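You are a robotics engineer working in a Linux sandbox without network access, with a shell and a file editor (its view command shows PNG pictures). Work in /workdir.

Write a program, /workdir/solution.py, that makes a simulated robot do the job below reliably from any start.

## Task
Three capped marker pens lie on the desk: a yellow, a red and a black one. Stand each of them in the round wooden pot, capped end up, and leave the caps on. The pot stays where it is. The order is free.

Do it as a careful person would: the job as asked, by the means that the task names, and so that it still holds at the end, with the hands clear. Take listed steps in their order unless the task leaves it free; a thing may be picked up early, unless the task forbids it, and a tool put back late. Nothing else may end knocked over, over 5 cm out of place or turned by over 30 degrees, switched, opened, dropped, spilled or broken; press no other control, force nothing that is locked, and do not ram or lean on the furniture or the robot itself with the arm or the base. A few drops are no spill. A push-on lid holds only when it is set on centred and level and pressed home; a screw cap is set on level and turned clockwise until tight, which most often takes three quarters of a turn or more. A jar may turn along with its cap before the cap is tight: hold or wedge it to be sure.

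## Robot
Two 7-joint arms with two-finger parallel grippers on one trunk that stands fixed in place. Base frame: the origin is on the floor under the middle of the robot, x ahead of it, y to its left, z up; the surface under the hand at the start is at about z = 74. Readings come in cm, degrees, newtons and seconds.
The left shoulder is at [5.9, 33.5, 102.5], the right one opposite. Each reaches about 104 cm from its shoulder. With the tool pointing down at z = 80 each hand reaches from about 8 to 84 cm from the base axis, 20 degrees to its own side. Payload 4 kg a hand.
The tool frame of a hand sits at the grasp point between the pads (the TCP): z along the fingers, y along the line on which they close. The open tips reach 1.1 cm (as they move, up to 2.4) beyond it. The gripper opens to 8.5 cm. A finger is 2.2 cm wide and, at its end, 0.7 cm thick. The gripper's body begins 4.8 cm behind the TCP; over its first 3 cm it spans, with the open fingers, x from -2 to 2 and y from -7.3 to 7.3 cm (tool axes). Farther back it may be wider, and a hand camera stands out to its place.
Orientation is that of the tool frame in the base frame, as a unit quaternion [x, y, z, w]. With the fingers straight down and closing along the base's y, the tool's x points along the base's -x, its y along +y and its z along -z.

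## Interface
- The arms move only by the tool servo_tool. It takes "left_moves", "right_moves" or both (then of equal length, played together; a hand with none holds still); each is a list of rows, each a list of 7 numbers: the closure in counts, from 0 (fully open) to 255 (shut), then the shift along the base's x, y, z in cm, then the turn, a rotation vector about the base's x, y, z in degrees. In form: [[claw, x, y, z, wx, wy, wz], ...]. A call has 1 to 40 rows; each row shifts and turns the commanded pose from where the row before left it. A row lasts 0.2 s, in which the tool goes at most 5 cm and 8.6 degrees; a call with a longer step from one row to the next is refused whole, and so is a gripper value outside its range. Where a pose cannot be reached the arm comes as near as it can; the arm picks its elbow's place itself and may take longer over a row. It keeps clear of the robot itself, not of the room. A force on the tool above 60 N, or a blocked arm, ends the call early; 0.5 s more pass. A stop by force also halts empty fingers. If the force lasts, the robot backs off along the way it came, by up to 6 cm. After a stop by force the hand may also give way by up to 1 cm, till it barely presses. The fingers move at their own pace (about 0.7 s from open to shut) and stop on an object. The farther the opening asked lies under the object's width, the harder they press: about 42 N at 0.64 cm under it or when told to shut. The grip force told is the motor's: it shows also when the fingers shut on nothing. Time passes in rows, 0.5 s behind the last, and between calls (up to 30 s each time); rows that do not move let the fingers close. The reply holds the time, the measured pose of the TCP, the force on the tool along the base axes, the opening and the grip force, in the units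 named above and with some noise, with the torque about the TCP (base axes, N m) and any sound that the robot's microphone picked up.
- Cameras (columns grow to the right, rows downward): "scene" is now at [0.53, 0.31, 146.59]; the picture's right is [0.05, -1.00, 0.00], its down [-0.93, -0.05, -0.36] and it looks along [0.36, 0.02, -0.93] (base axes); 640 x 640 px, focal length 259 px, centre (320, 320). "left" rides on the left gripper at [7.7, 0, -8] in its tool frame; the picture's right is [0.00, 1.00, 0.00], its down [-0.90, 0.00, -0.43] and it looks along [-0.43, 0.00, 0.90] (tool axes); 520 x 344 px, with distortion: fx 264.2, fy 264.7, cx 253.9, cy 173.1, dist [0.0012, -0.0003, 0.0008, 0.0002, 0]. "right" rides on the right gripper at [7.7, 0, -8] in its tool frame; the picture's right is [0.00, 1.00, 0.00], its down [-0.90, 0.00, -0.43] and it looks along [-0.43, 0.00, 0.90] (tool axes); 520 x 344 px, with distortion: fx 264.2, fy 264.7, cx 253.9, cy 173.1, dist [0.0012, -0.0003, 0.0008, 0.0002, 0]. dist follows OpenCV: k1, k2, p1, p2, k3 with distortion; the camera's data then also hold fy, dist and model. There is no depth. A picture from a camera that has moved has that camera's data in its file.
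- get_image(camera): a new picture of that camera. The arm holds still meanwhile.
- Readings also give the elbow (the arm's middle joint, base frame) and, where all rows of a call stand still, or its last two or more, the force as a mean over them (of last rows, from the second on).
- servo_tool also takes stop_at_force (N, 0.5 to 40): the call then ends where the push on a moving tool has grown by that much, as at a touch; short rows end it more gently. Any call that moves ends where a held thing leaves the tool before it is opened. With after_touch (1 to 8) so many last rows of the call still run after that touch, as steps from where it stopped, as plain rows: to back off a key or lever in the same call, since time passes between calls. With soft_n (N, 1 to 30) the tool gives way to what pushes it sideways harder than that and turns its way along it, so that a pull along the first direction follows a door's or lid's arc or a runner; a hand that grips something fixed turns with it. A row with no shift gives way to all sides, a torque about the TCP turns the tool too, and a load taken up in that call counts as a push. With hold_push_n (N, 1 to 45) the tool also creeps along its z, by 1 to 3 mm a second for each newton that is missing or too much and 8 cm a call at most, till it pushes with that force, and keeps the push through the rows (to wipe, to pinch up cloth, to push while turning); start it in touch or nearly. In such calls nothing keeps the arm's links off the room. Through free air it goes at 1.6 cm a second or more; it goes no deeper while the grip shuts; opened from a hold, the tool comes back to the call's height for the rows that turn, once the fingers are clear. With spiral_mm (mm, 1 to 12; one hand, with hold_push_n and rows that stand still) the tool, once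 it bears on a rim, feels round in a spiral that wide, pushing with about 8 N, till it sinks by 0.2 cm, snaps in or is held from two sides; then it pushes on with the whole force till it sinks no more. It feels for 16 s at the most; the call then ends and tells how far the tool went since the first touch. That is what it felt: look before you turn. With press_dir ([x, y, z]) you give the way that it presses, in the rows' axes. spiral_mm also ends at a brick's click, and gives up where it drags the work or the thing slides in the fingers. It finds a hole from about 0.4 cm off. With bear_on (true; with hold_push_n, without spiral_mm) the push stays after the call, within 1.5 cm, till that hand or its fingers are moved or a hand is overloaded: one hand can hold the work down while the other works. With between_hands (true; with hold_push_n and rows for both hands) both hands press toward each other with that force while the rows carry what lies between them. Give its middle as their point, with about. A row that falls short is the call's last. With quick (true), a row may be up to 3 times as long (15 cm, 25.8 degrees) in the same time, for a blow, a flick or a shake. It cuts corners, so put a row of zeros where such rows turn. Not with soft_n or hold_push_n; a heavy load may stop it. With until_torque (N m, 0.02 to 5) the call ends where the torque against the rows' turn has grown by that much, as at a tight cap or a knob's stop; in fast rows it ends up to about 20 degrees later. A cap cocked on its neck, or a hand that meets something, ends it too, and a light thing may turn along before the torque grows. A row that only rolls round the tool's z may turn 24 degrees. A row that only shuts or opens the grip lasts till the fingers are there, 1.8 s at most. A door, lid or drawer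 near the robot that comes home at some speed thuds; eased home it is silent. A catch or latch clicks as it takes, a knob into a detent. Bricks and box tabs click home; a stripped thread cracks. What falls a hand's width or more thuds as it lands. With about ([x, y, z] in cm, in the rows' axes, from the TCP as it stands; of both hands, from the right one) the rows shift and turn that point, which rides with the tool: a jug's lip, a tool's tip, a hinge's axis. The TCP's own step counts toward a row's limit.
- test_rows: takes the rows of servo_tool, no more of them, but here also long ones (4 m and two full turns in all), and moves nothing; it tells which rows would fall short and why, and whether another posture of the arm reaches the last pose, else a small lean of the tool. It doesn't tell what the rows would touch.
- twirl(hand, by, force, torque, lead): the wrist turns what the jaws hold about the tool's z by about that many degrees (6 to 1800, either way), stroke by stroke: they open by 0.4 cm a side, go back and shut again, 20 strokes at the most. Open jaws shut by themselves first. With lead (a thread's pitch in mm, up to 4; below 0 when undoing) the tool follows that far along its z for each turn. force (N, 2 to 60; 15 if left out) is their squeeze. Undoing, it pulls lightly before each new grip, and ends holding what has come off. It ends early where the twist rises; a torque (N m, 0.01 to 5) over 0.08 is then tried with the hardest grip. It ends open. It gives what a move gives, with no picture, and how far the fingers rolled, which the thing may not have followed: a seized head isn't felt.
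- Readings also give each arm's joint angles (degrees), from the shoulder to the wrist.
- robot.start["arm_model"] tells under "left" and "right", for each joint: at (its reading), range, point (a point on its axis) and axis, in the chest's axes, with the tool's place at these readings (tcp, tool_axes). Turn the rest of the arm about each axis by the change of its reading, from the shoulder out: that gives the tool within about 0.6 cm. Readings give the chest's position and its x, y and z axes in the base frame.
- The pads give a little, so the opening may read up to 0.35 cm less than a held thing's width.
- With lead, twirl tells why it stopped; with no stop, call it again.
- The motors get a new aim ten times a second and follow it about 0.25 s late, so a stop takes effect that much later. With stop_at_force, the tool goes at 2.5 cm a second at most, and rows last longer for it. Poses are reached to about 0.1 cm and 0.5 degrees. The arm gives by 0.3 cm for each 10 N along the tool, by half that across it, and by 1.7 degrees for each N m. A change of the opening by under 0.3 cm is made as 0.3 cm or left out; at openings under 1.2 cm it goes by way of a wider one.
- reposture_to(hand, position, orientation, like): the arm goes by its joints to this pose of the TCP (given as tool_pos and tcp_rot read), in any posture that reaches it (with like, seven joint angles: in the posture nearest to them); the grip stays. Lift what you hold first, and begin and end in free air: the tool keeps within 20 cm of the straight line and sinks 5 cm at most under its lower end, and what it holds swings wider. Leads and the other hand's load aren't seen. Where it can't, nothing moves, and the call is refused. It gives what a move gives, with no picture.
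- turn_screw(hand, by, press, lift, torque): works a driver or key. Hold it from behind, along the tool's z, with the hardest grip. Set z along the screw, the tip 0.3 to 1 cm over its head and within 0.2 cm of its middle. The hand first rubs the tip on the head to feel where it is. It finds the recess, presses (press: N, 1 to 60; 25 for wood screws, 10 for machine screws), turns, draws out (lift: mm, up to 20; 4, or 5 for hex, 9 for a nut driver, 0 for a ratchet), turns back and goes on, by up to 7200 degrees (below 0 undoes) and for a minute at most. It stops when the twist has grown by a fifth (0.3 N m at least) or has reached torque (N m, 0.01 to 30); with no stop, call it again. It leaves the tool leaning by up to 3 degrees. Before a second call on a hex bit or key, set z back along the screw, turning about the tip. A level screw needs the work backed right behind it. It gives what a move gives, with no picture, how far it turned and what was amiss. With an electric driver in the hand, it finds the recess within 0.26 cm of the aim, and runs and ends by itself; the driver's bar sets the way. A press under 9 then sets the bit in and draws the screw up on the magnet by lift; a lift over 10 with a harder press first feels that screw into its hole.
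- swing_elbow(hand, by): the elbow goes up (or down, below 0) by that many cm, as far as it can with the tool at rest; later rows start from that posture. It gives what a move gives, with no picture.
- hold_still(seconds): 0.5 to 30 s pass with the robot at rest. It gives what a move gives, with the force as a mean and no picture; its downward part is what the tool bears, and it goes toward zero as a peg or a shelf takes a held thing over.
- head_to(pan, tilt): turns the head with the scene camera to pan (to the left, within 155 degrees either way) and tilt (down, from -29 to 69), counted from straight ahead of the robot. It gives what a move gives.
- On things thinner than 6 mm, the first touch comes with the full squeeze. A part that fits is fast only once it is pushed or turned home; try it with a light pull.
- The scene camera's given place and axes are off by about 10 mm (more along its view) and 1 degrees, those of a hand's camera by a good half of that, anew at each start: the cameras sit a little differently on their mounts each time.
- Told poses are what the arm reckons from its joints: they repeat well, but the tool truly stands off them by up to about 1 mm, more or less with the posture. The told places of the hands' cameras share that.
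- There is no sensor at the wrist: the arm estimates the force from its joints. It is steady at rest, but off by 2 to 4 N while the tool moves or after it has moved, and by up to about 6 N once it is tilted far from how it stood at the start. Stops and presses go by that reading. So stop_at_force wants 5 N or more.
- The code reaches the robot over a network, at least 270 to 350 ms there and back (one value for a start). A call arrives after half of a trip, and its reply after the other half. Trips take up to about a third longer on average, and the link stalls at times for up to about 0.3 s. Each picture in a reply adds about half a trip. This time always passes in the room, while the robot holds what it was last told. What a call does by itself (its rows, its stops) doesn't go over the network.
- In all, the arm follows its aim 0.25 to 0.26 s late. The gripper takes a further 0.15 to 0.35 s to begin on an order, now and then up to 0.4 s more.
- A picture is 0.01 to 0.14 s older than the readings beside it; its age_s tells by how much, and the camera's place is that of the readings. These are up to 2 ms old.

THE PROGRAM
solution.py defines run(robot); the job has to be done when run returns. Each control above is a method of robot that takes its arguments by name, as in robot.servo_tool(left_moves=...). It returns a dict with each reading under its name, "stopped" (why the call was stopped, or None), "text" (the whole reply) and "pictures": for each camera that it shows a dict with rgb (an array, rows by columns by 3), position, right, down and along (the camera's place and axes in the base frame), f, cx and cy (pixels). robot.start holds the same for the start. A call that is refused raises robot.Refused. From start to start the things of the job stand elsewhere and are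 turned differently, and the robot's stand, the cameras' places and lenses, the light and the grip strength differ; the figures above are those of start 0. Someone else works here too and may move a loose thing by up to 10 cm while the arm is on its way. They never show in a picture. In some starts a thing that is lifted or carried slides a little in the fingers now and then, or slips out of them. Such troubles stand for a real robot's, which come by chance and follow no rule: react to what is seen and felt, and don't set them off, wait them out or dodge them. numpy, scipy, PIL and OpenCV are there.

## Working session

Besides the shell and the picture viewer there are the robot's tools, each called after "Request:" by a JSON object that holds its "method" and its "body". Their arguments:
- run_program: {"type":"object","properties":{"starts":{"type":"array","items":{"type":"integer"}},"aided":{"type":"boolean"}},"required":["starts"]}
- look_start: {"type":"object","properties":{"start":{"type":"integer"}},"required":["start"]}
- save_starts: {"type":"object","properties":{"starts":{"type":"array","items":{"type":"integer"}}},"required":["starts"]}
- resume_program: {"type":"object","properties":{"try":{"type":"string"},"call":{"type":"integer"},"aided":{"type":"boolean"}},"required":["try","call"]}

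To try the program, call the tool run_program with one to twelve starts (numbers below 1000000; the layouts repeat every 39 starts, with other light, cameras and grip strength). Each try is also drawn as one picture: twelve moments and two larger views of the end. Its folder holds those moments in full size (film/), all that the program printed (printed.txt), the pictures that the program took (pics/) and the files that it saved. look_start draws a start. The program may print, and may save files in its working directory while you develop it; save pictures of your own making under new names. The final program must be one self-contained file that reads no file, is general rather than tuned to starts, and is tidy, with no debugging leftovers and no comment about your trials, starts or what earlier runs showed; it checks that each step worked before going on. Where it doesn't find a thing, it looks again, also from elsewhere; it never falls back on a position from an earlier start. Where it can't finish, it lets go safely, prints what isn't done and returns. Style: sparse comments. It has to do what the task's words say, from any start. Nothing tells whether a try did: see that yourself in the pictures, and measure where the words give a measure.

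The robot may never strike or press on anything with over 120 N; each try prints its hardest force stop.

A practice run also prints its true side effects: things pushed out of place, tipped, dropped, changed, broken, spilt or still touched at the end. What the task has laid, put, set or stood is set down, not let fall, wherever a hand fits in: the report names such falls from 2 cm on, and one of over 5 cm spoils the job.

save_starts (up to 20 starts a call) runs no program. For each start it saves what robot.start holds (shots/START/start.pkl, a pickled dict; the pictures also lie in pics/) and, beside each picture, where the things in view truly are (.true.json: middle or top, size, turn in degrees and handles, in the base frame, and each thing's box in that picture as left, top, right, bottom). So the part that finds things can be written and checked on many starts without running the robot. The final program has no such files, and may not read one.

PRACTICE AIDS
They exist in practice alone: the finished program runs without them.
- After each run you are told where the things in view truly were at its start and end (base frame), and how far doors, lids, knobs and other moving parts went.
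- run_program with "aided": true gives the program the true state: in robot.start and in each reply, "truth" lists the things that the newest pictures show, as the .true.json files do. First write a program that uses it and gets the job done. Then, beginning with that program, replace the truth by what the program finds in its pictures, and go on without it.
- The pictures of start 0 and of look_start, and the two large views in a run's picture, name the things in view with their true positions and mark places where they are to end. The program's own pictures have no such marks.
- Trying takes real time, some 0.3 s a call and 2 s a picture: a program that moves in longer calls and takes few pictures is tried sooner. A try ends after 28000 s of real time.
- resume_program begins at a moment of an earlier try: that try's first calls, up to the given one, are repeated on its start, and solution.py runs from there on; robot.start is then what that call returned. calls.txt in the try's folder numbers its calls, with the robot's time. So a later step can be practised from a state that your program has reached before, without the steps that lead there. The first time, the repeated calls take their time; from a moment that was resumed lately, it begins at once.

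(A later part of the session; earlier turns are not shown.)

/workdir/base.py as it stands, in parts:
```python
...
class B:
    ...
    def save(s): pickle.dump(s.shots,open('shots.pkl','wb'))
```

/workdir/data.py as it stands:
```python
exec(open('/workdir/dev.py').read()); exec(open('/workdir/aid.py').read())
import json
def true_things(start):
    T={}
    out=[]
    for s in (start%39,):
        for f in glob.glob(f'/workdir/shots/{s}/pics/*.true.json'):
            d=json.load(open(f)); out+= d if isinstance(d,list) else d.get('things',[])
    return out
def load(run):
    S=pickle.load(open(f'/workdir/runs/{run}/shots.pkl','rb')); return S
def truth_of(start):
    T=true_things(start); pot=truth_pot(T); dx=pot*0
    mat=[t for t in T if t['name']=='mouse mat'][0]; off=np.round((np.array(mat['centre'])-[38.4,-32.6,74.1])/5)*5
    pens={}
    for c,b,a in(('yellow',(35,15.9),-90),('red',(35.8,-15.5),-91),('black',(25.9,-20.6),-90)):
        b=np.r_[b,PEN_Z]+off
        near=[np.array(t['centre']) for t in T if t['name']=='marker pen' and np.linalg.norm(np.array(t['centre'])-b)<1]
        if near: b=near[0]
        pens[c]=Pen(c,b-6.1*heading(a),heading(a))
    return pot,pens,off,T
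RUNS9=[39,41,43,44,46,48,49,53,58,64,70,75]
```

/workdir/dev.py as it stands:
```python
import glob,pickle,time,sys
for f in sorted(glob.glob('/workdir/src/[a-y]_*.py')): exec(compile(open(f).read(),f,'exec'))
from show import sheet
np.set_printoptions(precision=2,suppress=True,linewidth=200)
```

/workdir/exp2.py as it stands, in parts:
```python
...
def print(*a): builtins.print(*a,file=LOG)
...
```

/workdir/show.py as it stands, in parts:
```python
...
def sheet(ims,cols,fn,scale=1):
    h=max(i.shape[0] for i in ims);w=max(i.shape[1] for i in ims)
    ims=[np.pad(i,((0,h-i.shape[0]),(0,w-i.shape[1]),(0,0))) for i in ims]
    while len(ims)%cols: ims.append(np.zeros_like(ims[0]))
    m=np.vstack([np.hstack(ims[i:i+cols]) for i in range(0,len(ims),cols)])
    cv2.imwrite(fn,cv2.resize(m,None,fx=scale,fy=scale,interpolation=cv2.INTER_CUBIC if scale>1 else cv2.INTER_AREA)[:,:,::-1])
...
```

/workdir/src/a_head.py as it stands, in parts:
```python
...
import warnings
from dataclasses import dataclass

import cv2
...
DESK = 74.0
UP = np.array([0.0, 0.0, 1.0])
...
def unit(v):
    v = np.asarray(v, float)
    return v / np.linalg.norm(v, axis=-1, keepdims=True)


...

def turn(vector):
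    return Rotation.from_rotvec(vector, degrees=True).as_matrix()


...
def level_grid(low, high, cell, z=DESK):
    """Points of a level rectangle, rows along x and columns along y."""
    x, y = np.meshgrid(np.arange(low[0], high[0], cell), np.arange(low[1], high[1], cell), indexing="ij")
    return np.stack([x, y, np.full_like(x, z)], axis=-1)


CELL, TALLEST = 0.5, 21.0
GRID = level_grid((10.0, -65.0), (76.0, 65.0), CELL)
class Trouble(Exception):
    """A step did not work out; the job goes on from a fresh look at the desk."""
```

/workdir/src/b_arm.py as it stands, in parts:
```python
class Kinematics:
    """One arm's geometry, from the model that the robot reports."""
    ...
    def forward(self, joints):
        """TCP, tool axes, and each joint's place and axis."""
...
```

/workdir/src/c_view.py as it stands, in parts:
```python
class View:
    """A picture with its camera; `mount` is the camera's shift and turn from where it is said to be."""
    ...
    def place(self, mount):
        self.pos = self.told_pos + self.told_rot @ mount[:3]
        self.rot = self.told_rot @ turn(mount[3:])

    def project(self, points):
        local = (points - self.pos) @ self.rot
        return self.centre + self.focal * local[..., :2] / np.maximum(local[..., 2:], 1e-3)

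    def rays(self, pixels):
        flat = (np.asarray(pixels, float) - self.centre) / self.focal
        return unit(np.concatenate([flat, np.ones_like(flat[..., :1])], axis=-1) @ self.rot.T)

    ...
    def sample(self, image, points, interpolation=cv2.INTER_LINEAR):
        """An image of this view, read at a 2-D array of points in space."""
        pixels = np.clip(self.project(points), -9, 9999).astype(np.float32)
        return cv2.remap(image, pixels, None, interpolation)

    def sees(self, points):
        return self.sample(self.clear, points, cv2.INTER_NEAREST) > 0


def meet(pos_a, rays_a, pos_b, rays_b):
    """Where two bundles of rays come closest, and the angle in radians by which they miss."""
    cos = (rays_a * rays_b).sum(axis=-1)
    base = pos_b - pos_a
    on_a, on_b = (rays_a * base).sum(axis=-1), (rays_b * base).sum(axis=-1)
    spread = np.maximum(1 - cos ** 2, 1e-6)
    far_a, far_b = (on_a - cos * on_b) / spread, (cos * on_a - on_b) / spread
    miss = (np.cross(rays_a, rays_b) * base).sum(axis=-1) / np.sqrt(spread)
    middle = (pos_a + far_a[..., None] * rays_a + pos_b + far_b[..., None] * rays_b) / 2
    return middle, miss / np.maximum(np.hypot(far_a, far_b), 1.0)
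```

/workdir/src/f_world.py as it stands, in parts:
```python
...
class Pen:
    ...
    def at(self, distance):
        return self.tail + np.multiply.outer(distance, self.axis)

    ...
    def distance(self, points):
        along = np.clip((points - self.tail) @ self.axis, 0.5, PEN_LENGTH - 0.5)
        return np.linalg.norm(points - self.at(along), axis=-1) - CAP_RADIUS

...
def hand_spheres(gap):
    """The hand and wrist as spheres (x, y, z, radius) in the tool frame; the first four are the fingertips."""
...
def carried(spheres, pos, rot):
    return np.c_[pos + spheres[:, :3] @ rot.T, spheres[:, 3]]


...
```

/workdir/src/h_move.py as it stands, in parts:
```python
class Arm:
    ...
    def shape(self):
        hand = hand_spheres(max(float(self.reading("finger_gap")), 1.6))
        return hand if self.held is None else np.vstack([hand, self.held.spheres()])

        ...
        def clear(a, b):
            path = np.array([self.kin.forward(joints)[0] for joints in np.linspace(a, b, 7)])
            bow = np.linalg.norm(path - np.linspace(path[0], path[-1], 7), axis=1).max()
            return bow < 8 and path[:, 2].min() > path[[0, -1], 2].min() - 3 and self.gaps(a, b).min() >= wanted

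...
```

View /workdir/v/a.png

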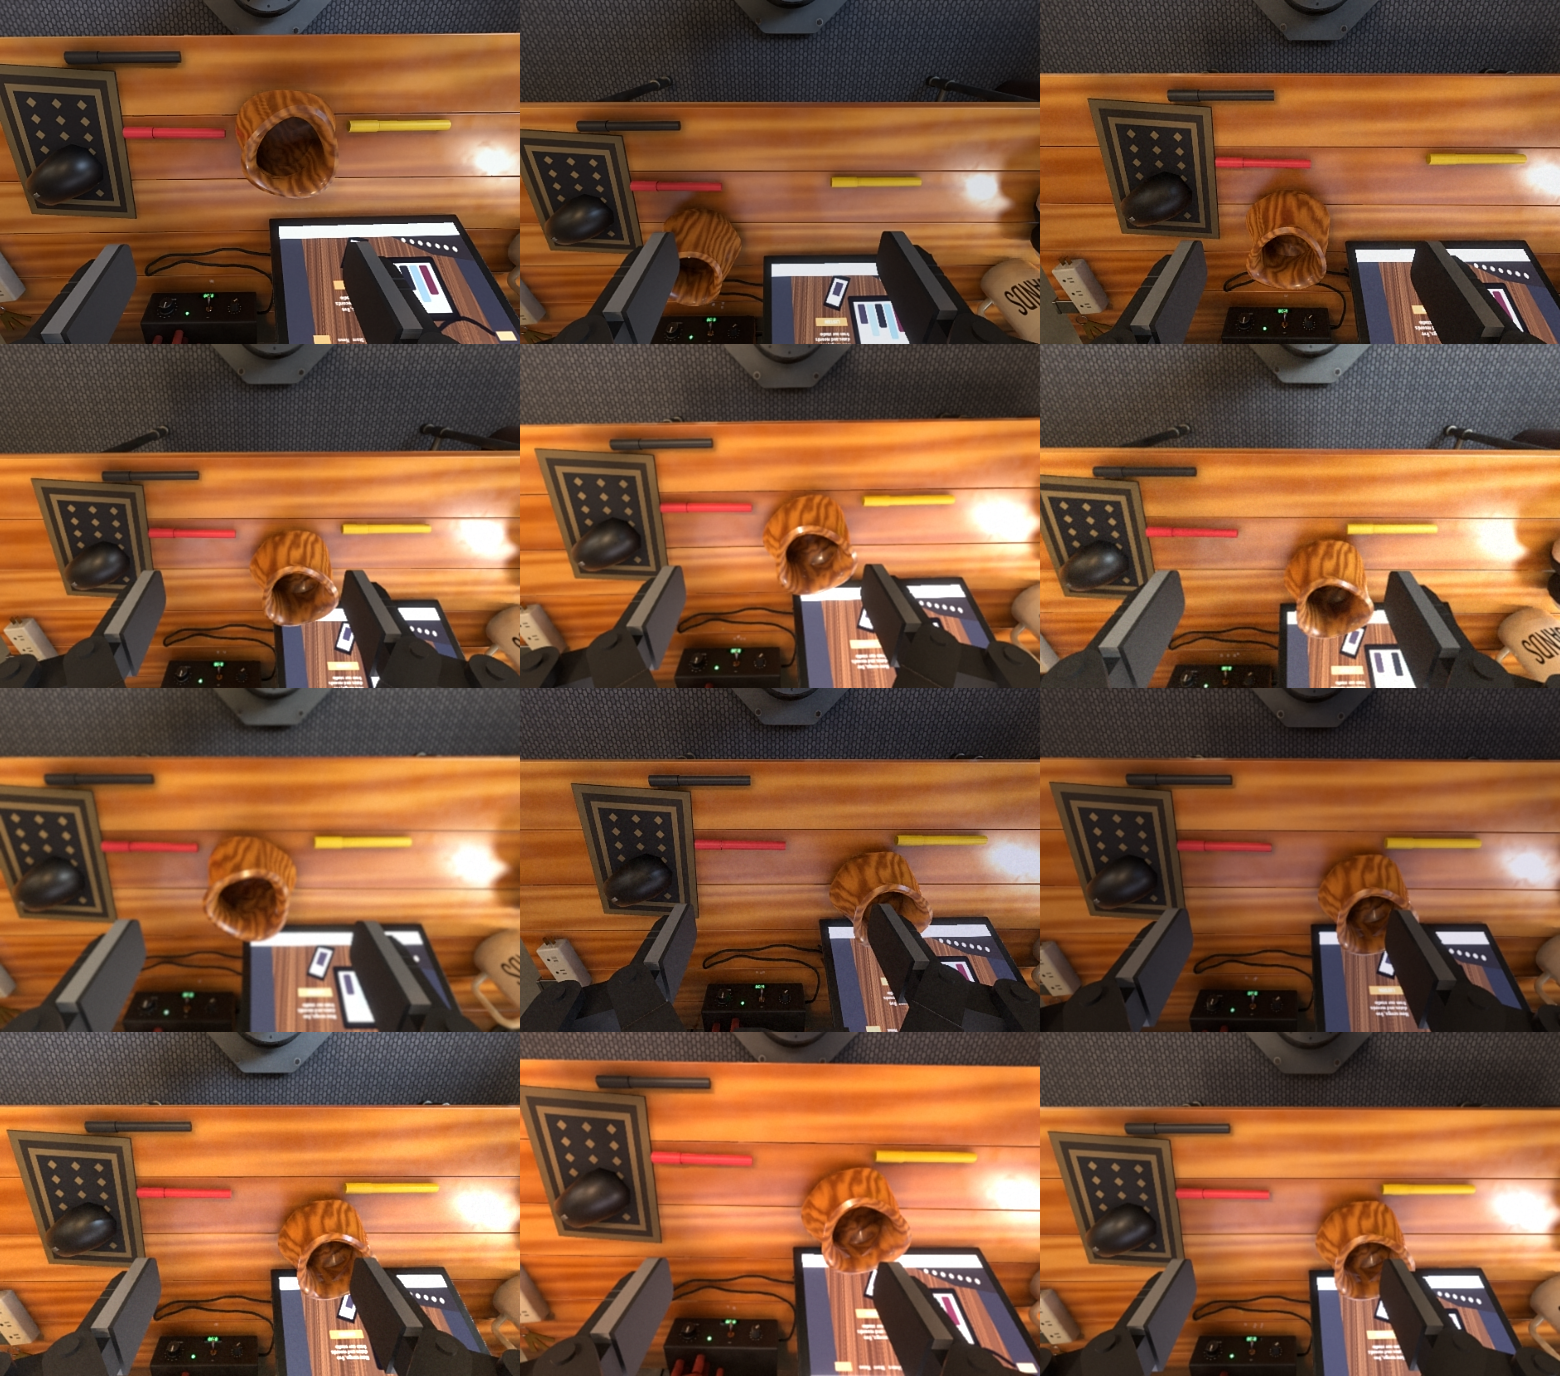

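```bash
cd /workdir && python3 - <<'E'
s=open('src/c_view.py').read()
s=s.replace('''    def sees(self, points):
        return self.sample(self.clear, points, cv2.INTER_NEAREST) > 0
''','''    def sees(self, points):
        return self.sample(self.clear, points, cv2.INTER_NEAREST) > 0

    def hide(self, spheres):
        """Mark the parts of the picture that the robot itself covers."""
        self.clear = np.zeros(self.rgb.shape[:2], np.uint8)
        self.clear[2:-2, 2:-2] = 1
        ring = np.linspace(0, 2 * np.pi, 12, endpoint=False)
        for *centre, radius in spheres:
            line = centre - self.pos
            if line @ self.rot[:, 2] > radius + 1.0:
                across = unit(np.cross(line, self.rot[:, 0]))
                rim = np.outer(np.cos(ring), across) + np.outer(np.sin(ring), np.cross(unit(line), across))
                cv2.fillConvexPoly(self.clear, self.project(centre + rim * radius * 1.15).astype(np.int32), 0)

    @cached_property
    def features(self):
        grey = cv2.cvtColor(self.rgb, cv2.COLOR_RGB2GRAY)
        points, looks = cv2.SIFT_create(contrastThreshold=0.015).detectAndCompute(grey, self.clear)
        return np.array([point.pt for point in points]) - 0.25, np.sqrt(looks / looks.sum(axis=1, keepdims=True))
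''')
s+='''

def matches(one, other):
    """Pixels of two views that seem to show the same spots on or over the desk."""
    pairs = cv2.BFMatcher().knnMatch(one.features[1], other.features[1], k=2)
    index = np.array([(a.queryIdx, a.trainIdx) for a, b in pairs if a.distance < 0.8 * b.distance], int).reshape(-1, 2)
    here, there = one.features[0][index[:, 0]], other.features[0][index[:, 1]]
    spots, miss = meet(one.pos, one.rays(here), other.pos, other.rays(there))
    fair = (np.abs(miss) < 0.05) & (spots[:, 2] > DESK - 6) & (spots[:, 2] < DESK + 24)
    return one, here[fair], other, there[fair]


def calibrate(views, known, slack):
    """The mount of one camera at which its views agree with each other and with views that are placed already."""
    pairs = [matches(view, other) for i, view in enumerate(views) for other in views[:i] + known]

    def misses(mount):
        for view in views:
            view.place(mount)
        angles = [meet(a.pos, a.rays(here), b.pos, b.rays(there))[1] for a, here, b, there in pairs]
        return np.r_[np.concatenate(angles) * 260, mount / slack * 0.3]

    mount = np.zeros(6)
    for scale in (3.0, 1.0, 0.5):
        mount = least_squares(misses, mount, loss="cauchy", f_scale=scale).x
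    if (np.abs(misses(mount)) < 1).sum() < 40:
        raise Trouble(f"the {views[0].camera} camera sees too little to be calibrated")
    return mount
'''
open('src/c_view.py','w').write(s)
s=open('src/a_head.py').read()
s=s.replace('from dataclasses import dataclass','from dataclasses import dataclass\nfrom functools import cached_property')
open('src/a_head.py','w').write(s)
E
cat >> data.py <<'E'
START=pickle.load(open('/workdir/shots/0/start.pkl','rb'))
def body(state):
    out=[]
    for side in('right','left'):
        kin=KIN[side]; pos=np.array(state[side+'_tool_pos']); rot=Rotation.from_quat(state[side+'_tcp_rot']).as_matrix()
        pts=kin.forward(np.array(state[side+'_joint angles']))[2][1::2]
        links=np.vstack([np.linspace(pts[0],pts[1],9),np.linspace(pts[1],pts[2],7)])
        out+=[carried(hand_spheres(max(state[side+'_finger_gap'],1.0)),pos,rot),np.c_[links,np.full(len(links),5.5)]]
    return np.vstack(out)
KIN={s:Kinematics(START,s) for s in('right','left')}
def views_of(run,cache={}):
    S=load(run); V=[View(p,p['cam']) for p in S]
    for v,p in zip(V,S): v.tag=p['tag']; v.state=p['state']; v.body=body(p['state']); v.hide(v.body+[0,0,0,0.8])
    return V
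def surveyed(start):
    V=views_of(f'009_start{start}'); fn=f'/workdir/v/m{start}.npy'
    try: m,ms=np.load(fn)
    except OSError:
        m=calibrate(V[1:9],[],0.6); ms=calibrate(V[:1],V[1:9],1.0); np.save(fn,[m,ms])
    for v in V: v.place(ms if v.camera=='scene' else m); v.hide(v.body)
    return V
E
python3 - <<'E'
exec(open('/workdir/data.py').read())
ims=[]
for s in RUNS9:
    t=time.time(); V=surveyed(s); print(s,np.load(f'v/m{s}.npy').ravel(),round(time.time()-t,1))
    pot,pens,off,T=truth_of(s)
    if s in(39,48,53):
      for v in (V[5],V[0]):
        im=v.rgb.copy(); im[v.clear==0]=im[v.clear==0]//2+np.array([0,60,0],np.uint8)
        for p in pens.values():
            for q in v.project(p.at(np.array([0,10,14.]))): cv2.circle(im,tuple(np.round(q).astype(int)),1,(0,255,255),-1)
        ims.append(im[:344,:520] if v.camera!='scene' else im[160:504,60:580])
sheet(ims,2,'v/a.png',1.3)
E
```

```text
39 [ 0.42 -0.3   0.85  0.76  0.6   0.48  0.86  0.48 -0.55 -1.08 -0.13  1.4 ] 1.5
41 [-0.28 -0.57  0.72 -1.05  0.38 -0.18 -0.36 -1.72  0.31 -1.26 -0.39 -0.28] 1.9
43 [-0.6  -0.23  0.66  0.6  -0.31 -0.03  0.81 -0.9  -0.24  0.45  0.3  -0.62] 1.7
44 [ 0.14 -0.16 -1.12 -0.13 -0.54  0.3  -0.15  0.61 -0.22  0.23  0.56 -0.62] 1.9
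46 [-0.04  0.25 -1.46  0.52  0.41  0.59 -0.85 -0.59 -2.02 -0.57  0.2   0.28] 1.5
48 [ 0.2   0.32  0.48  0.59  0.49 -0.16 -1.11  0.14  1.31  0.05  0.38  0.63] 1.9
49 [ 0.27 -0.06  0.9  -0.21 -0.18 -0.21 -0.46 -0.49 -0.02  0.13 -0.06  0.37] 1.3
53 [-0.53  0.32 -1.63 -0.05  0.52 -0.13 -0.27 -0.88 -0.85 -1.42  1.23 -0.8 ] 1.5
58 [ 0.25  0.21  0.04  0.21 -0.29 -0.35  0.26 -0.81  0.8  -1.03  0.4  -0.19] 1.4
64 [-0.29  0.16 -0.16  0.52  0.6  -0.03  0.42  0.54 -1.24 -1.52  0.05  0.15] 1.5
70 [-0.03  0.22  0.56  0.87 -0.15 -0.91 -0.1  -0.64  0.37  0.77  0.84  0.33] 1.4
75 [ 0.19 -0.02 -0.5   0.55  0.24 -0.06 -0.32 -0.93  1.04 -0.25  0.03  0.41] 1.6
```

View /workdir/v/a.png

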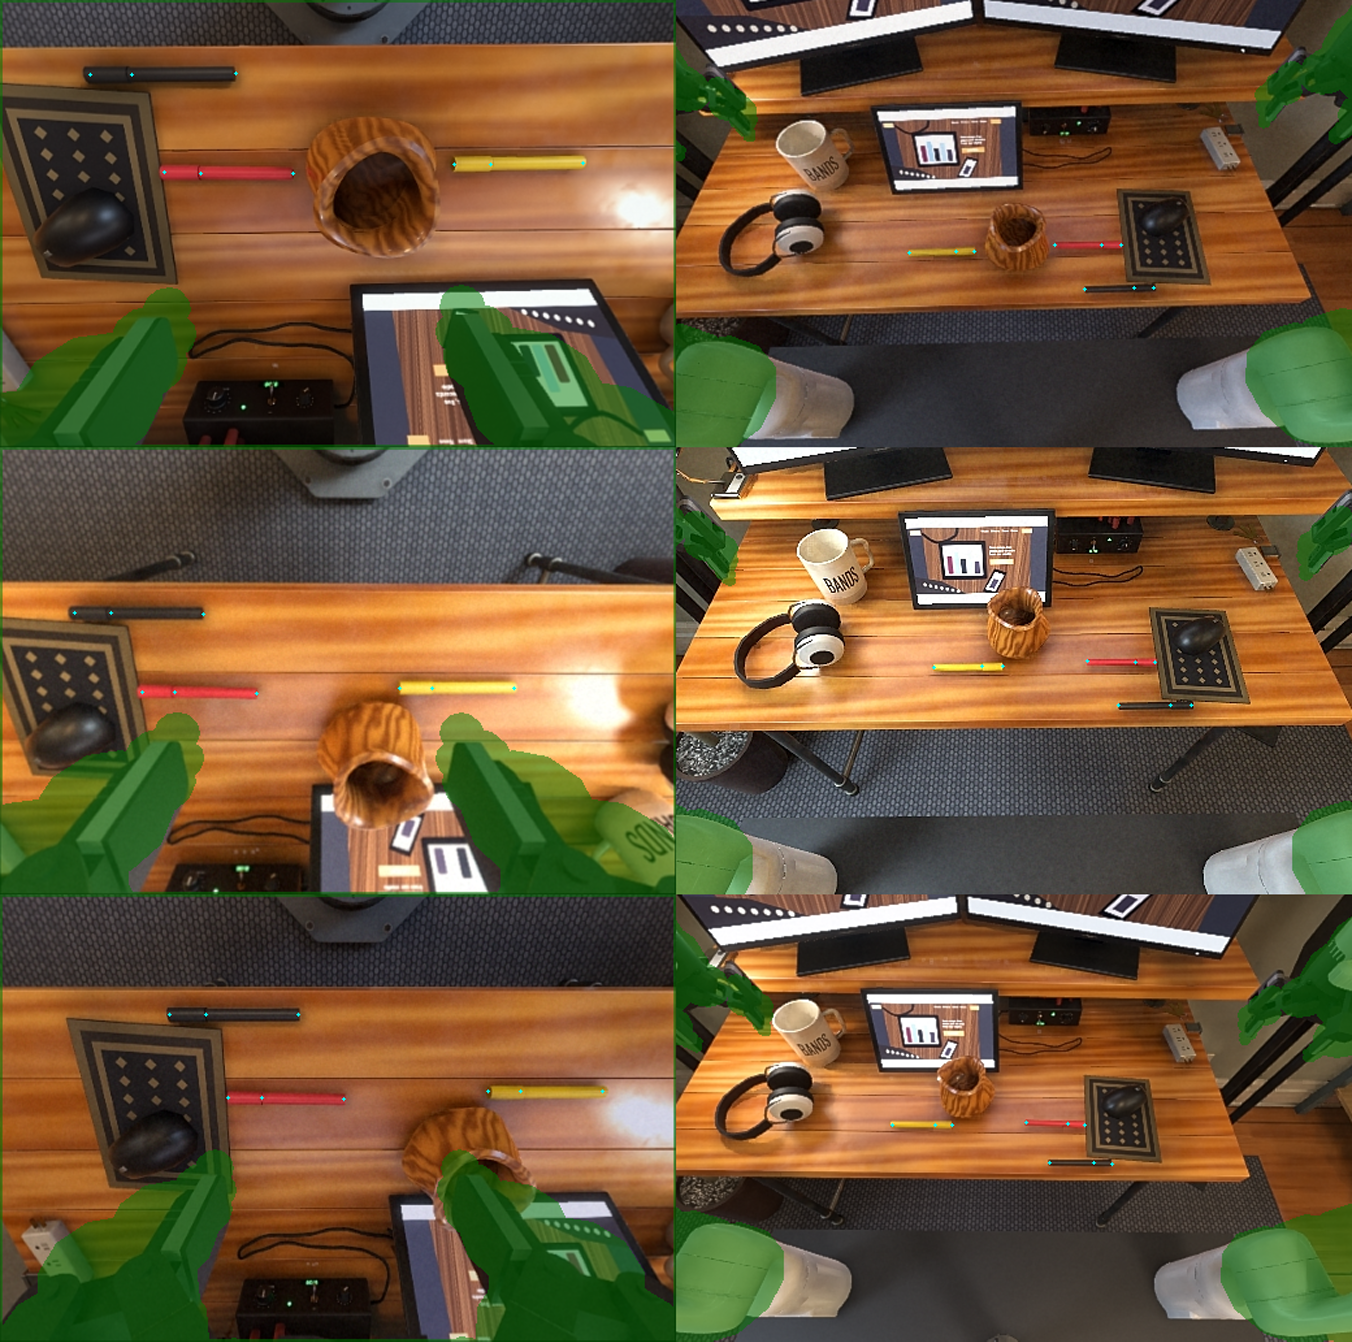

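```bash
cd /workdir && python3 - <<'E'
exec(open('/workdir/data.py').read())
def f(px):
    px=px.astype(float); R,G,B=px.T; return np.c_[(G-B)/np.maximum(R-B,8),(R-np.minimum(G,B))/(R+8),R]
q=lambda a:' '.join('%.2f/%.2f/%.2f'%tuple(np.percentile(a[:,k],[5,50,95])) for k in(0,1))+' %d/%d/%d'%tuple(np.percentile(a[:,2],[5,50,95]))
for s in (39,48,53,70,58):
    V=surveyed(s); pot,pens,off,T=truth_of(s)
    for name,vs in(('scene',V[:1]),('hand',V[1:9])):
        print(s,name,end=' ')
        for c,p in pens.items():
            P=p.at(np.linspace(1,13,25))[:,None]+np.array([-.3,0,.3])[:,None]*[1,0,0]
            print(c[0],q(f(np.vstack([v.sample(v.rgb,P)[v.sees(P)&(v.pos[2]>0)] for v in vs]))),end=' | ')
        P=level_grid((25,-12),(48,35),0.5)+off; ok=(np.linalg.norm((P-pot)[...,:2],axis=-1)>15)&(pens['yellow'].distance(P)>1)&(pens['red'].distance(P)>1)
        print('wood',q(f(np.vstack([v.sample(v.rgb,P)[v.sees(P)&ok] for v in vs]))))
    print('   exposure',[int(np.median(v.sample(v.rgb,P)[v.sees(P)&ok][:,0])) for v in V if (v.sees(P)&ok).sum()>50])
E
```

```text
39 scene y 0.71/0.74/0.76 0.68/0.72/0.75 184/194/202 | r -0.05/-0.02/0.00 0.66/0.68/0.71 169/184/200 | b 0.12/0.31/0.46 0.15/0.28/0.44 37/48/63 | wood 0.31/0.38/0.48 0.51/0.57/0.68 154/175/197
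39 hand y 0.53/0.77/0.80 0.51/0.72/0.78 176/215/249 | r -0.07/-0.04/-0.02 0.65/0.69/0.72 151/191/217 | b 0.00/0.25/0.42 0.07/0.14/0.20 29/44/65 | wood 0.33/0.41/0.50 0.28/0.58/0.69 157/188/243
   exposure [175, 205, 185, 189, 188, 173, 213, 193]
48 scene y 0.82/0.89/0.98 0.60/0.69/0.75 242/255/255 | r -0.03/-0.02/0.00 0.64/0.68/0.69 210/221/242 | b 0.33/0.46/0.62 0.14/0.24/0.42 43/64/78 | wood 0.37/0.45/0.57 0.48/0.56/0.68 194/239/255
48 hand y 0.80/0.88/1.00 0.42/0.59/0.71 245/254/255 | r -0.03/-0.01/0.01 0.66/0.69/0.72 197/227/254 | b 0.29/0.44/0.56 0.19/0.25/0.39 45/59/78 | wood 0.39/0.48/0.65 0.34/0.64/0.76 191/240/255
   exposure [239, 193, 233, 206, 243, 248, 253, 238, 239]
53 scene y 0.71/0.74/0.75 0.74/0.78/0.80 212/230/248 | r 0.01/0.03/0.06 0.64/0.68/0.71 190/217/237 | b 0.38/0.42/0.46 0.27/0.38/0.58 57/69/82 | wood 0.32/0.40/0.48 0.49/0.60/0.72 182/211/236
53 hand y 0.71/0.74/0.76 0.64/0.74/0.85 178/195/210 | r -0.07/-0.04/0.00 0.65/0.68/0.72 166/192/209 | b -0.25/0.25/0.45 0.09/0.16/0.25 39/53/73 | wood 0.26/0.40/0.49 0.20/0.66/0.75 148/178/211
   exposure [211, 163, 189, 177, 172, 181, 167, 181, 182]
70 scene y 0.67/0.70/0.72 0.71/0.76/0.80 178/204/223 | r 0.02/0.04/0.08 0.64/0.68/0.72 175/194/214 | b 0.33/0.38/0.43 0.27/0.37/0.58 41/54/81 | wood 0.28/0.38/0.47 0.48/0.62/0.73 162/188/210
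70 hand y 0.65/0.75/0.83 0.68/0.77/0.85 245/255/255 | r -0.03/0.01/0.05 0.63/0.68/0.72 241/254/255 | b 0.19/0.35/0.41 0.23/0.30/0.39 51/74/104 | wood 0.32/0.39/0.53 0.30/0.72/0.79 212/251/255
   exposure [188, 252, 249, 254, 252, 254, 244, 245, 254, 236]
58 scene y 0.66/0.69/0.70 0.75/0.80/0.81 173/199/220 | r 0.03/0.04/0.06 0.68/0.71/0.75 175/200/216 | b 0.36/0.42/0.48 0.29/0.39/0.57 42/55/77 | wood 0.28/0.37/0.45 0.50/0.62/0.73 160/186/210
58 hand y 0.70/0.71/0.73 0.68/0.77/0.84 169/190/208 | r -0.07/-0.02/0.02 0.66/0.70/0.72 150/178/199 | b -0.19/0.30/0.44 0.11/0.20/0.27 32/47/66 | wood 0.24/0.39/0.47 0.32/0.68/0.76 137/167/204
   exposure [186, 152, 165, 160, 173, 176, 159, 176, 159]
```

```bash
cd /workdir && python3 - <<'E'
s=open('src/c_view.py').read()
s=s.replace('''

def meet(''','''
    @cached_property
    def tones(self):
        """For each pixel, from 0 to 1, how much it looks like each pen and like wood; and its brightness next to wood."""
        red, green, blue = np.moveaxis(cv2.GaussianBlur(self.rgb.astype(np.float32), (0, 0), 0.5), 2, 0)
        hue = (green - blue) / np.maximum(red - blue, 8)
        vivid = (red - np.minimum(green, blue)) / (red + 8)
        typical = (hue > 0.25) & (hue < 0.62) & (vivid > 0.45) & (red > 90)
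        wood_hue, wood_light = (np.median(hue[typical]), np.median(red[typical])) if typical.any() else (0.4, 190.0)
        hue, light = hue - float(wood_hue), red / float(wood_light)
        tones = {"yellow": ramp(hue, 0.14, 0.26) * ramp(vivid, 0.35, 0.5) * ramp(light, 0.3, 0.45),
                 "red": ramp(hue + float(wood_hue), 0.22, 0.1) * ramp(vivid, 0.42, 0.56) * ramp(light, 0.25, 0.4),
                 "black": ramp(light, 0.6, 0.4) * ramp(vivid, 0.66, 0.5), "light": light}
        tones["wood"] = (ramp(np.abs(hue), 0.3, 0.2) * ramp(vivid + 0.4 * np.minimum(light, 1), 0.62, 0.72)
                         * (1 - tones["yellow"]) * (1 - tones["black"]))
        return tones


def meet(''')
open('src/c_view.py','w').write(s)
s=open('src/a_head.py').read()
s=s.replace('''def turn(vector)''','''def ramp(value, nought, one):
    return np.clip((value - nought) / (one - nought), 0, 1)


def turn(vector)''')
open('src/a_head.py','w').write(s)
E
python3 - <<'E'
exec(open('/workdir/data.py').read())
ims=[]
def paint(v):
    t=v.tones
    return np.clip(t['yellow'][...,None]*[255,255,0]+t['red'][...,None]*[255,0,0]+t['black'][...,None]*[0,80,255]+t['wood'][...,None]*[110,110,110],0,255).astype(np.uint8)
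for s in (39,48,53,70):
    V=surveyed(s)
    ims+=[paint(V[0])[160:504,60:580],paint(V[4]),paint(V[7])]
sheet(ims,3,'v/a.png',1)
E
```

```text
(no output)
```

View /workdir/v/a.png

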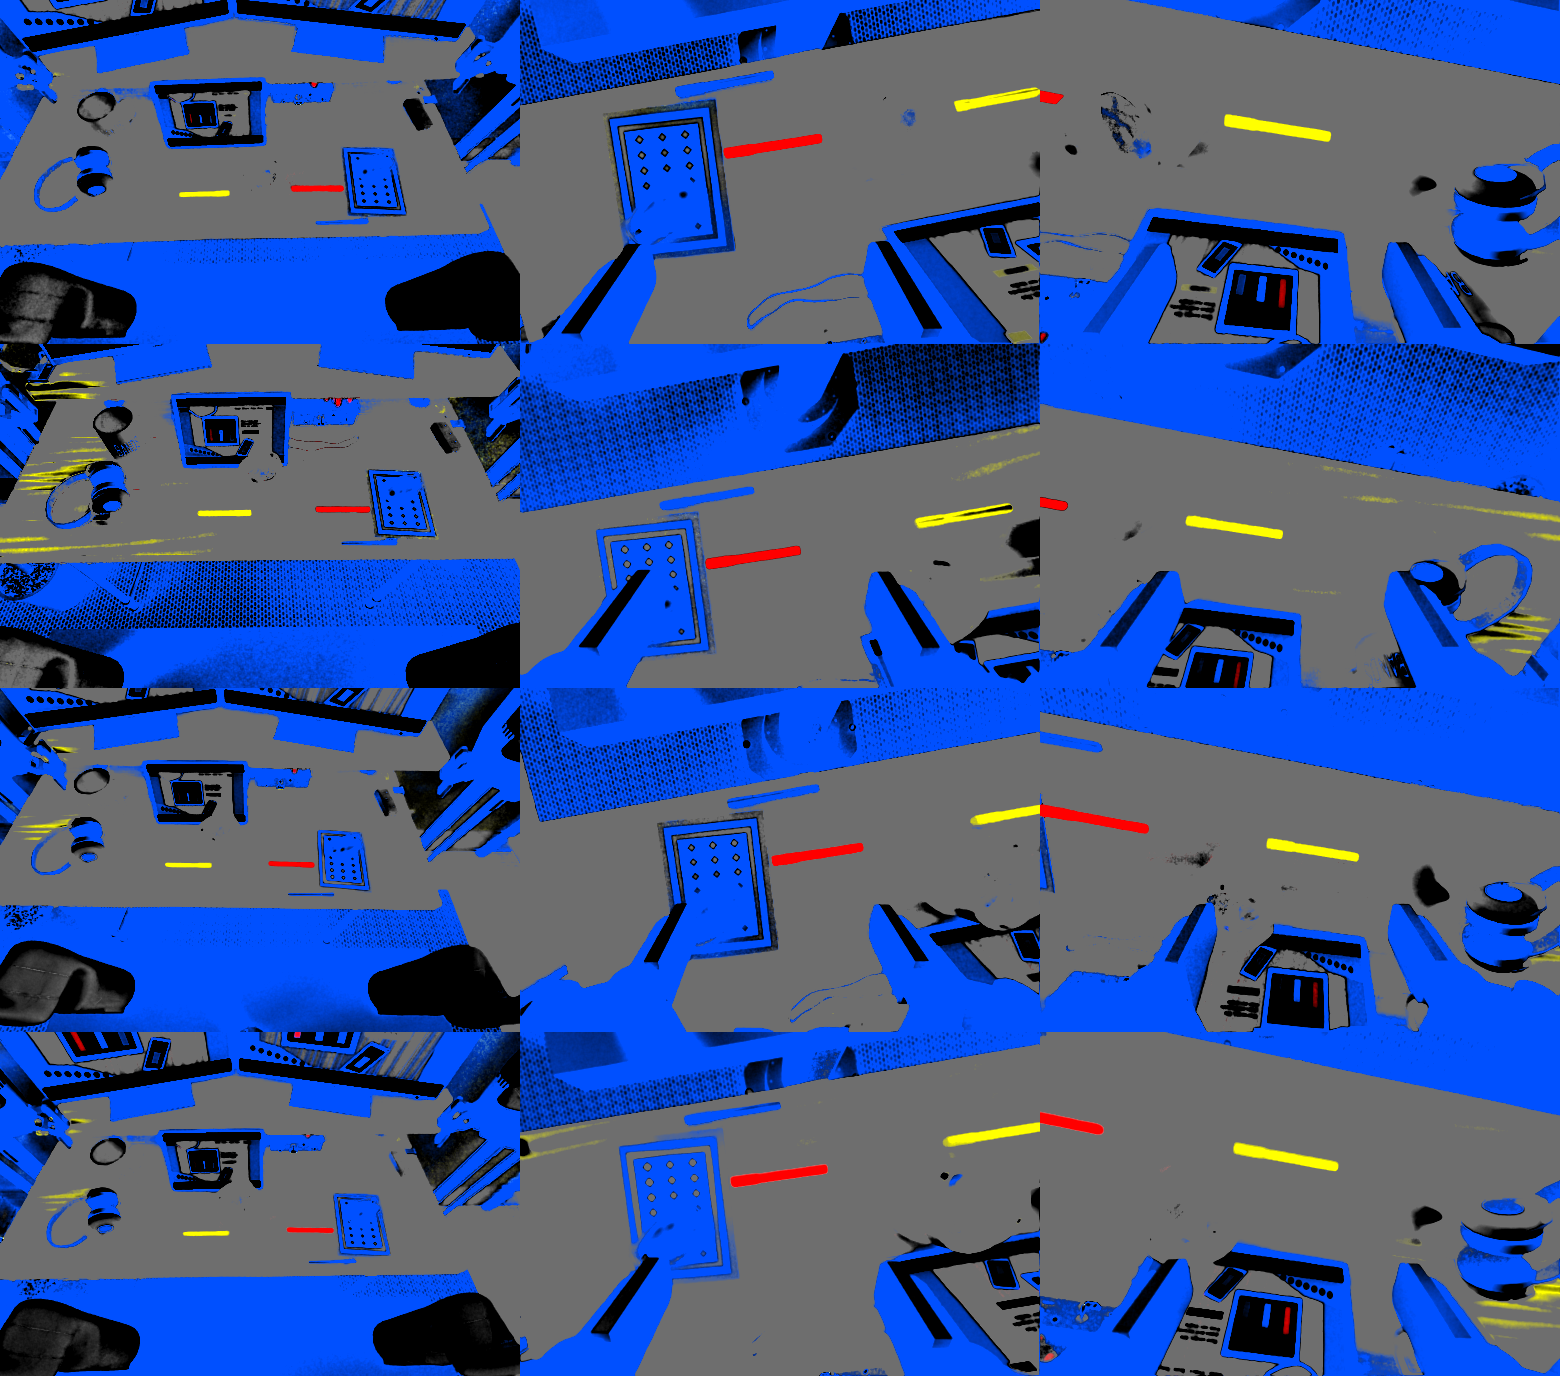

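```bash
cd /workdir && python3 - <<'E'
s=open('src/c_view.py').read()
a=s.index('        tones = {"yellow"'); b=s.index('        return tones')
s=s[:a]+'''        return {"yellow": ramp(hue, 0.14, 0.26) * ramp(vivid, 0.42, 0.56) * ramp(light, 0.3, 0.45),
                "red": ramp(hue + float(wood_hue), 0.22, 0.1) * ramp(vivid, 0.42, 0.56) * ramp(light, 0.25, 0.4),
                "black": ramp(light, 0.62, 0.42) * ramp(vivid, 0.72, 0.55),
                "wood": ramp(np.abs(hue), 0.26, 0.18) * ramp(vivid + 0.2 * np.minimum(light, 1), 0.62, 0.72),
                "light": light, "shade": np.log(green + 12)}'''+s[b+len('        return tones'):]
open('src/c_view.py','w').write(s)
E
python3 - <<'E'
exec(open('/workdir/data.py').read())
ims=[]
for s in (39,41,48,53,64,70):
    V=surveyed(s)
    P=level_grid((15,-45),(76,45),0.25,DESK+7)
    row=[]
    for vs in (V[:1],V[1:9]):
        G=[];L=[];W=[]
        for v in vs:
            sh=cv2.GaussianBlur(v.sample(v.tones['shade'],P),(0,0),0.8); wood=cv2.erode(v.sample(v.tones['wood'],P),np.ones((5,5)))
            G.append(ramp(abs(np.gradient(sh,axis=1)),0.015,0.06)*wood); L.append(ramp(v.sample(v.tones['light'],P),0.65,0.4)*v.sample(v.tones['wood'],P)); W.append(v.sees(P))
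        W=np.array(W); m=lambda a:(np.array(a)*W).sum(0)/np.maximum(W.sum(0),1)
        row.append(np.clip(np.dstack([m(L),m(G),0*m(G)])*255,0,255).astype(np.uint8)[::-1,::-1])
    ims+=row
sheet(ims,4,'v/a.png',1.05)
E
```

```text
(no output)
```

View /workdir/v/a.png

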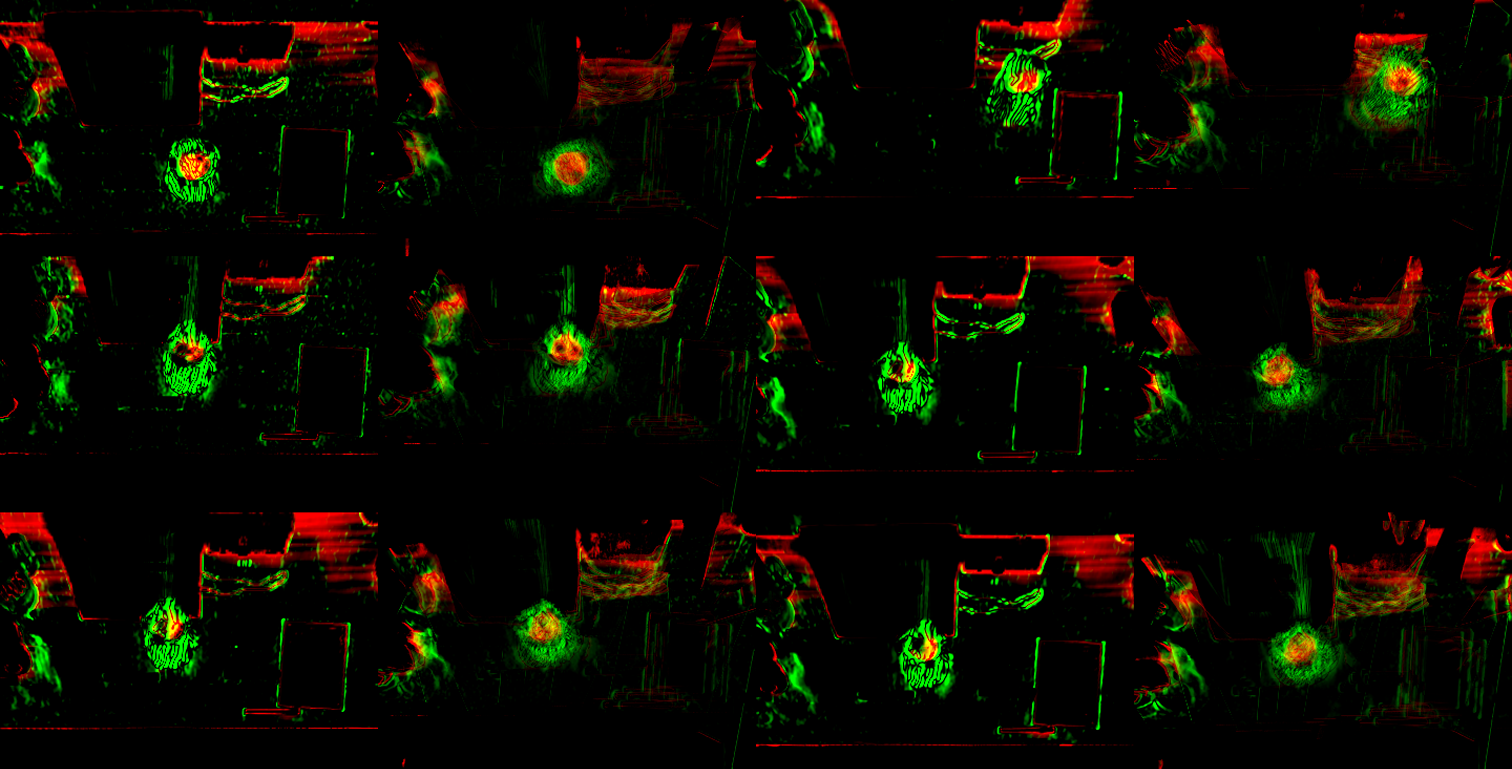

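```bash
cd /workdir && grep -h result runs/008_start{0,1,2,3,6,7,11}/log.txt | sed 's/array//g; s/np.float64//g' | awk 'NR%3==0'; cat > src/d_find.py <<'E'


FINE = 0.25


def disc(radius, cell=FINE):
    span = np.arange(-int(radius / cell) - 1, int(radius / cell) + 2) * cell
    return np.hypot(*np.meshgrid(span, span))


def spread(image, mask):
    """The mean of an image under a mask, at every place."""
    return cv2.filter2D(np.float32(image), -1, np.float32(mask / mask.sum()), borderType=cv2.BORDER_CONSTANT)


def blend(layers, seen):
    return (np.array(layers) * seen).sum(axis=0) / np.maximum(np.sum(seen, axis=0), 1)


def peak(score):
    return np.unravel_index(np.argmax(score), score.shape)


def desk_plane(z, cell=FINE):
    return level_grid(GRID[0, 0], GRID[-1, -1] + CELL, cell, z)


def spot_pot(views):
    """Roughly where the pot is: the one round patch of wood whose grain crosses the desk's."""
    plane = desk_plane(DESK + 5.5)
    grain = []
    for view in views:
        shade = cv2.GaussianBlur(view.sample(view.tones["shade"], plane), (0, 0), 0.8)
        wood = cv2.erode(view.sample(view.tones["wood"], plane), np.ones((5, 5)))
        grain.append(ramp(np.abs(np.gradient(shade, axis=1)), 0.015, 0.06) * wood)
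    grain = spread(blend(grain, [view.sees(plane) for view in views]), disc(1.0) <= 1.0)
    grain = np.minimum(grain, 0.4) / 0.4
    score = spread(grain, disc(6.5) <= 6.5) - 0.5 * spread(grain, np.abs(disc(10) - 9) <= 1)
    return (plane[peak(score)] * [1, 1, 0] + UP * DESK if score.max() > 0.35 else None), score


def fit_pot(views, guess, z=9.0):
    """The middle of the pot's mouth: a dark disc in a lighter ring."""
    plane = level_grid(guess - 10, guess + 10, 0.1, DESK + z)
    seen = [view.sees(plane) for view in views]
    light = blend([np.minimum(view.sample(view.tones["light"], plane), 0.8) for view in views], seen)
    radius = disc(5.2, 0.1)
    score = spread(light, (radius > 4.0) & (radius < 5.2)) - spread(light, (radius > 1.5) & (radius < 3.6))
    score[np.linalg.norm((plane - guess)[..., :2], axis=-1) > 4] = -1
    return plane[peak(score)] * [1, 1, 0] + UP * DESK, score.max()
E
python3 - <<'E'
exec(open('/workdir/data.py').read())
for s in RUNS9:
    V=surveyed(s); pot,pens,off,T=truth_of(s); yaw=[t['yaw'] for t in T if 'burl' in t['name']][0]
    g,sc=spot_pot(V[:1]); P=desk_plane(0); far=np.linalg.norm((P-pot)[...,:2],axis=-1)>10
    g2,sc2=spot_pot(V[1:9])
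    print(s,round(yaw),'scene',(g-pot)[:2],sc.max().round(2),sc[far].max().round(2),'hand',(g2-pot)[:2],sc2.max().round(2),sc2[far].max().round(2),end=' fit ')
    for z in(8,9,10):
        p,q=fit_pot(V[1:9],g,z); print(((p-pot)@turn(UP*yaw))[:2],round(float(q),2),end=' ')
    if len(V)>9: p,q=fit_pot(V[9:],g,9); print('top',((p-pot)@turn(UP*yaw))[:2],round(float(q),2),end=' ')
    print()
E
```

```text
  result [('black', ([ 1. , -0.3,  1.4]), (16.0), (-38.0)), ('red', ([-0.3,  1.1,  1.3]), (16.0), (94.0)), ('yellow', ([-1. , -0.5,  1.4]), (17.0), (-114.0))]
  result [('black', ([ 0.8, -0.5,  1.4]), (17.0), (-59.0)), ('red', ([0.1, 1.1, 1.4]), (16.0), (112.0)), ('yellow', ([-0.9,  0.3,  1.4]), (17.0), (180.0))]
  result [('black', ([ 0.7, -0.9,  1.4]), (17.0), (-90.0)), ('red', ([0.6, 0.8, 1.4]), (16.0), (43.0)), ('yellow', ([-0.9,  0.6,  1.4]), (16.0), (140.0))]
  result [('black', ([ 0.6, -1.1,  1.3]), (16.0), (-97.0)), ('red', ([0.5, 0.9, 1.4]), (17.0), (36.0)), ('yellow', ([-0.9,  0.7,  1.3]), (16.0), (145.0))]
  result [('black', ([ 0.9, -0.6,  1.3]), (16.0), (-57.0)), ('red', ([-0. ,  1.2,  1.4]), (15.0), (63.0)), ('yellow', ([-1. ,  0.4,  1.4]), (16.0), (-176.0))]
  result [('black', ([ 1. , -0.5,  1.4]), (17.0), (-62.0)), ('red', ([0.2, 0.9, 1.4]), (17.0), (80.0)), ('yellow', ([-1.2,  0.3,  1.4]), (16.0), (145.0))]
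  result [('black', ([-1.2, -0.4,  1.4]), (14.0), (-172.0)), ('red', ([ 0.2, -0.7,  1.5]), (25.0), (138.0)), ('yellow', ([0.3, 1. , 1.4]), (16.0), (68.0))]Traceback (most recent call last):
  File "<stdin>", line 3, in <module>
IndexError: list index out of range
```

```bash
cd /workdir && python3 - <<'E'
exec(open('/workdir/data.py').read())
for s in RUNS9:
    V=surveyed(s); pot,pens,off,T=truth_of(s); yaw=[t['yaw'] for t in T if 'pot' in t['name']][0]
    g,sc=spot_pot(V[:1]); P=desk_plane(0); far=np.linalg.norm((P-pot)[...,:2],axis=-1)>10
    g2,sc2=spot_pot(V[1:9])
    print(s,round(yaw),'scene',(g-pot)[:2],sc.max().round(2),sc[far].max().round(2),'hand',(g2-pot)[:2],sc2.max().round(2),sc2[far].max().round(2),end=' fit ')
    for z in(8,9,10):
        p,q=fit_pot(V[1:9],g,z); print(((p-pot)@turn(UP*yaw))[:2],round(float(q),2),end=' ')
    if len(V)>9: p,q=fit_pot(V[9:],g,9); print('top',((p-pot)@turn(UP*yaw))[:2],round(float(q),2),end=' ')
    print()
E
```

```text
39 80 scene [0.  0.6] 0.82 0.36 hand [0.  0.1] 0.79 0.35 fit [-0.12  0.08] 0.43 [-0.21  0.06] 0.44 [-0.23  0.16] 0.4 top [-0.12  0.08] 0.48 
41 174 scene [ 3.   -0.65] 0.66 0.4 hand [0.25 0.1 ] 0.68 0.39 fit [-0.2   0.03] 0.36 [ 0.42 -0.21] 0.37 [ 0.83 -0.26] 0.33 top [0.19 0.07] 0.42 
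43 90 scene [-3.55  0.7 ] 0.75 0.42 hand [ 0.45 -0.8 ] 0.71 0.43 fit [-0.4  -0.25] 0.3 [-0.1   0.05] 0.32 [0.1  0.65] 0.33 
44 -3 scene [-0.2  0.5] 0.78 0.39 hand [0.3  0.25] 0.75 0.36 fit [0.3  0.02] 0.36 [-0.2   0.09] 0.36 [-0.7   0.06] 0.34 
46 1 scene [0.15 0.2 ] 0.77 0.42 hand [ 0.15 -0.3 ] 0.81 0.36 fit [ 0.25 -0.  ] 0.34 [-0.05  0.  ] 0.36 [-0.35  0.01] 0.34 top [ 0.05 -0.  ] 0.42 
48 0 scene [-2.5  0. ] 0.66 0.39 hand [0. 0.] 0.68 0.51 fit [ 0.1 -0. ] 0.39 [-0.4 -0. ] 0.38 [-1. -0.] 0.35 
49 179 scene [-0.6   0.35] 0.74 0.36 hand [-0.1  0.1] 0.86 0.38 fit [-0.1  -0.05] 0.39 [ 0.2  -0.15] 0.4 [ 0.61 -0.34] 0.37 top [ 0.1  -0.15] 0.46 
53 0 scene [-2.5 -1. ] 0.75 0.41 hand [-1.  0.] 0.78 0.36 fit [0.2 0.2] 0.34 [-0.2 -0. ] 0.35 [-0.7 -0.3] 0.35 
58 0 scene [-3.5 -1. ] 0.8 0.41 hand [-0.75  0.  ] 0.78 0.32 fit [ 0.1 -0.1] 0.35 [-0.3 -0.2] 0.36 [-0.7 -0.4] 0.35 
64 0 scene [-2.  -0.5] 0.74 0.41 hand [-0.5   0.25] 0.84 0.39 fit [ 0.  -0.1] 0.34 [-0.4 -0.2] 0.34 [-0.8 -0.4] 0.32 
70 0 scene [-1.75 -0.25] 0.8 0.4 hand [-0.5  0.5] 0.83 0.42 fit [-0.05 -0.05] 0.34 [-0.25 -0.15] 0.35 [-0.55 -0.25] 0.33 top [-0.05  0.05] 0.44 
75 0 scene [-2.25 -0.5 ] 0.8 0.39 hand [-0.75  0.  ] 0.8 0.34 fit [-0.05 -0.2 ] 0.32 [-0.35 -0.3 ] 0.33 [-0.85 -0.4 ] 0.31 
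```

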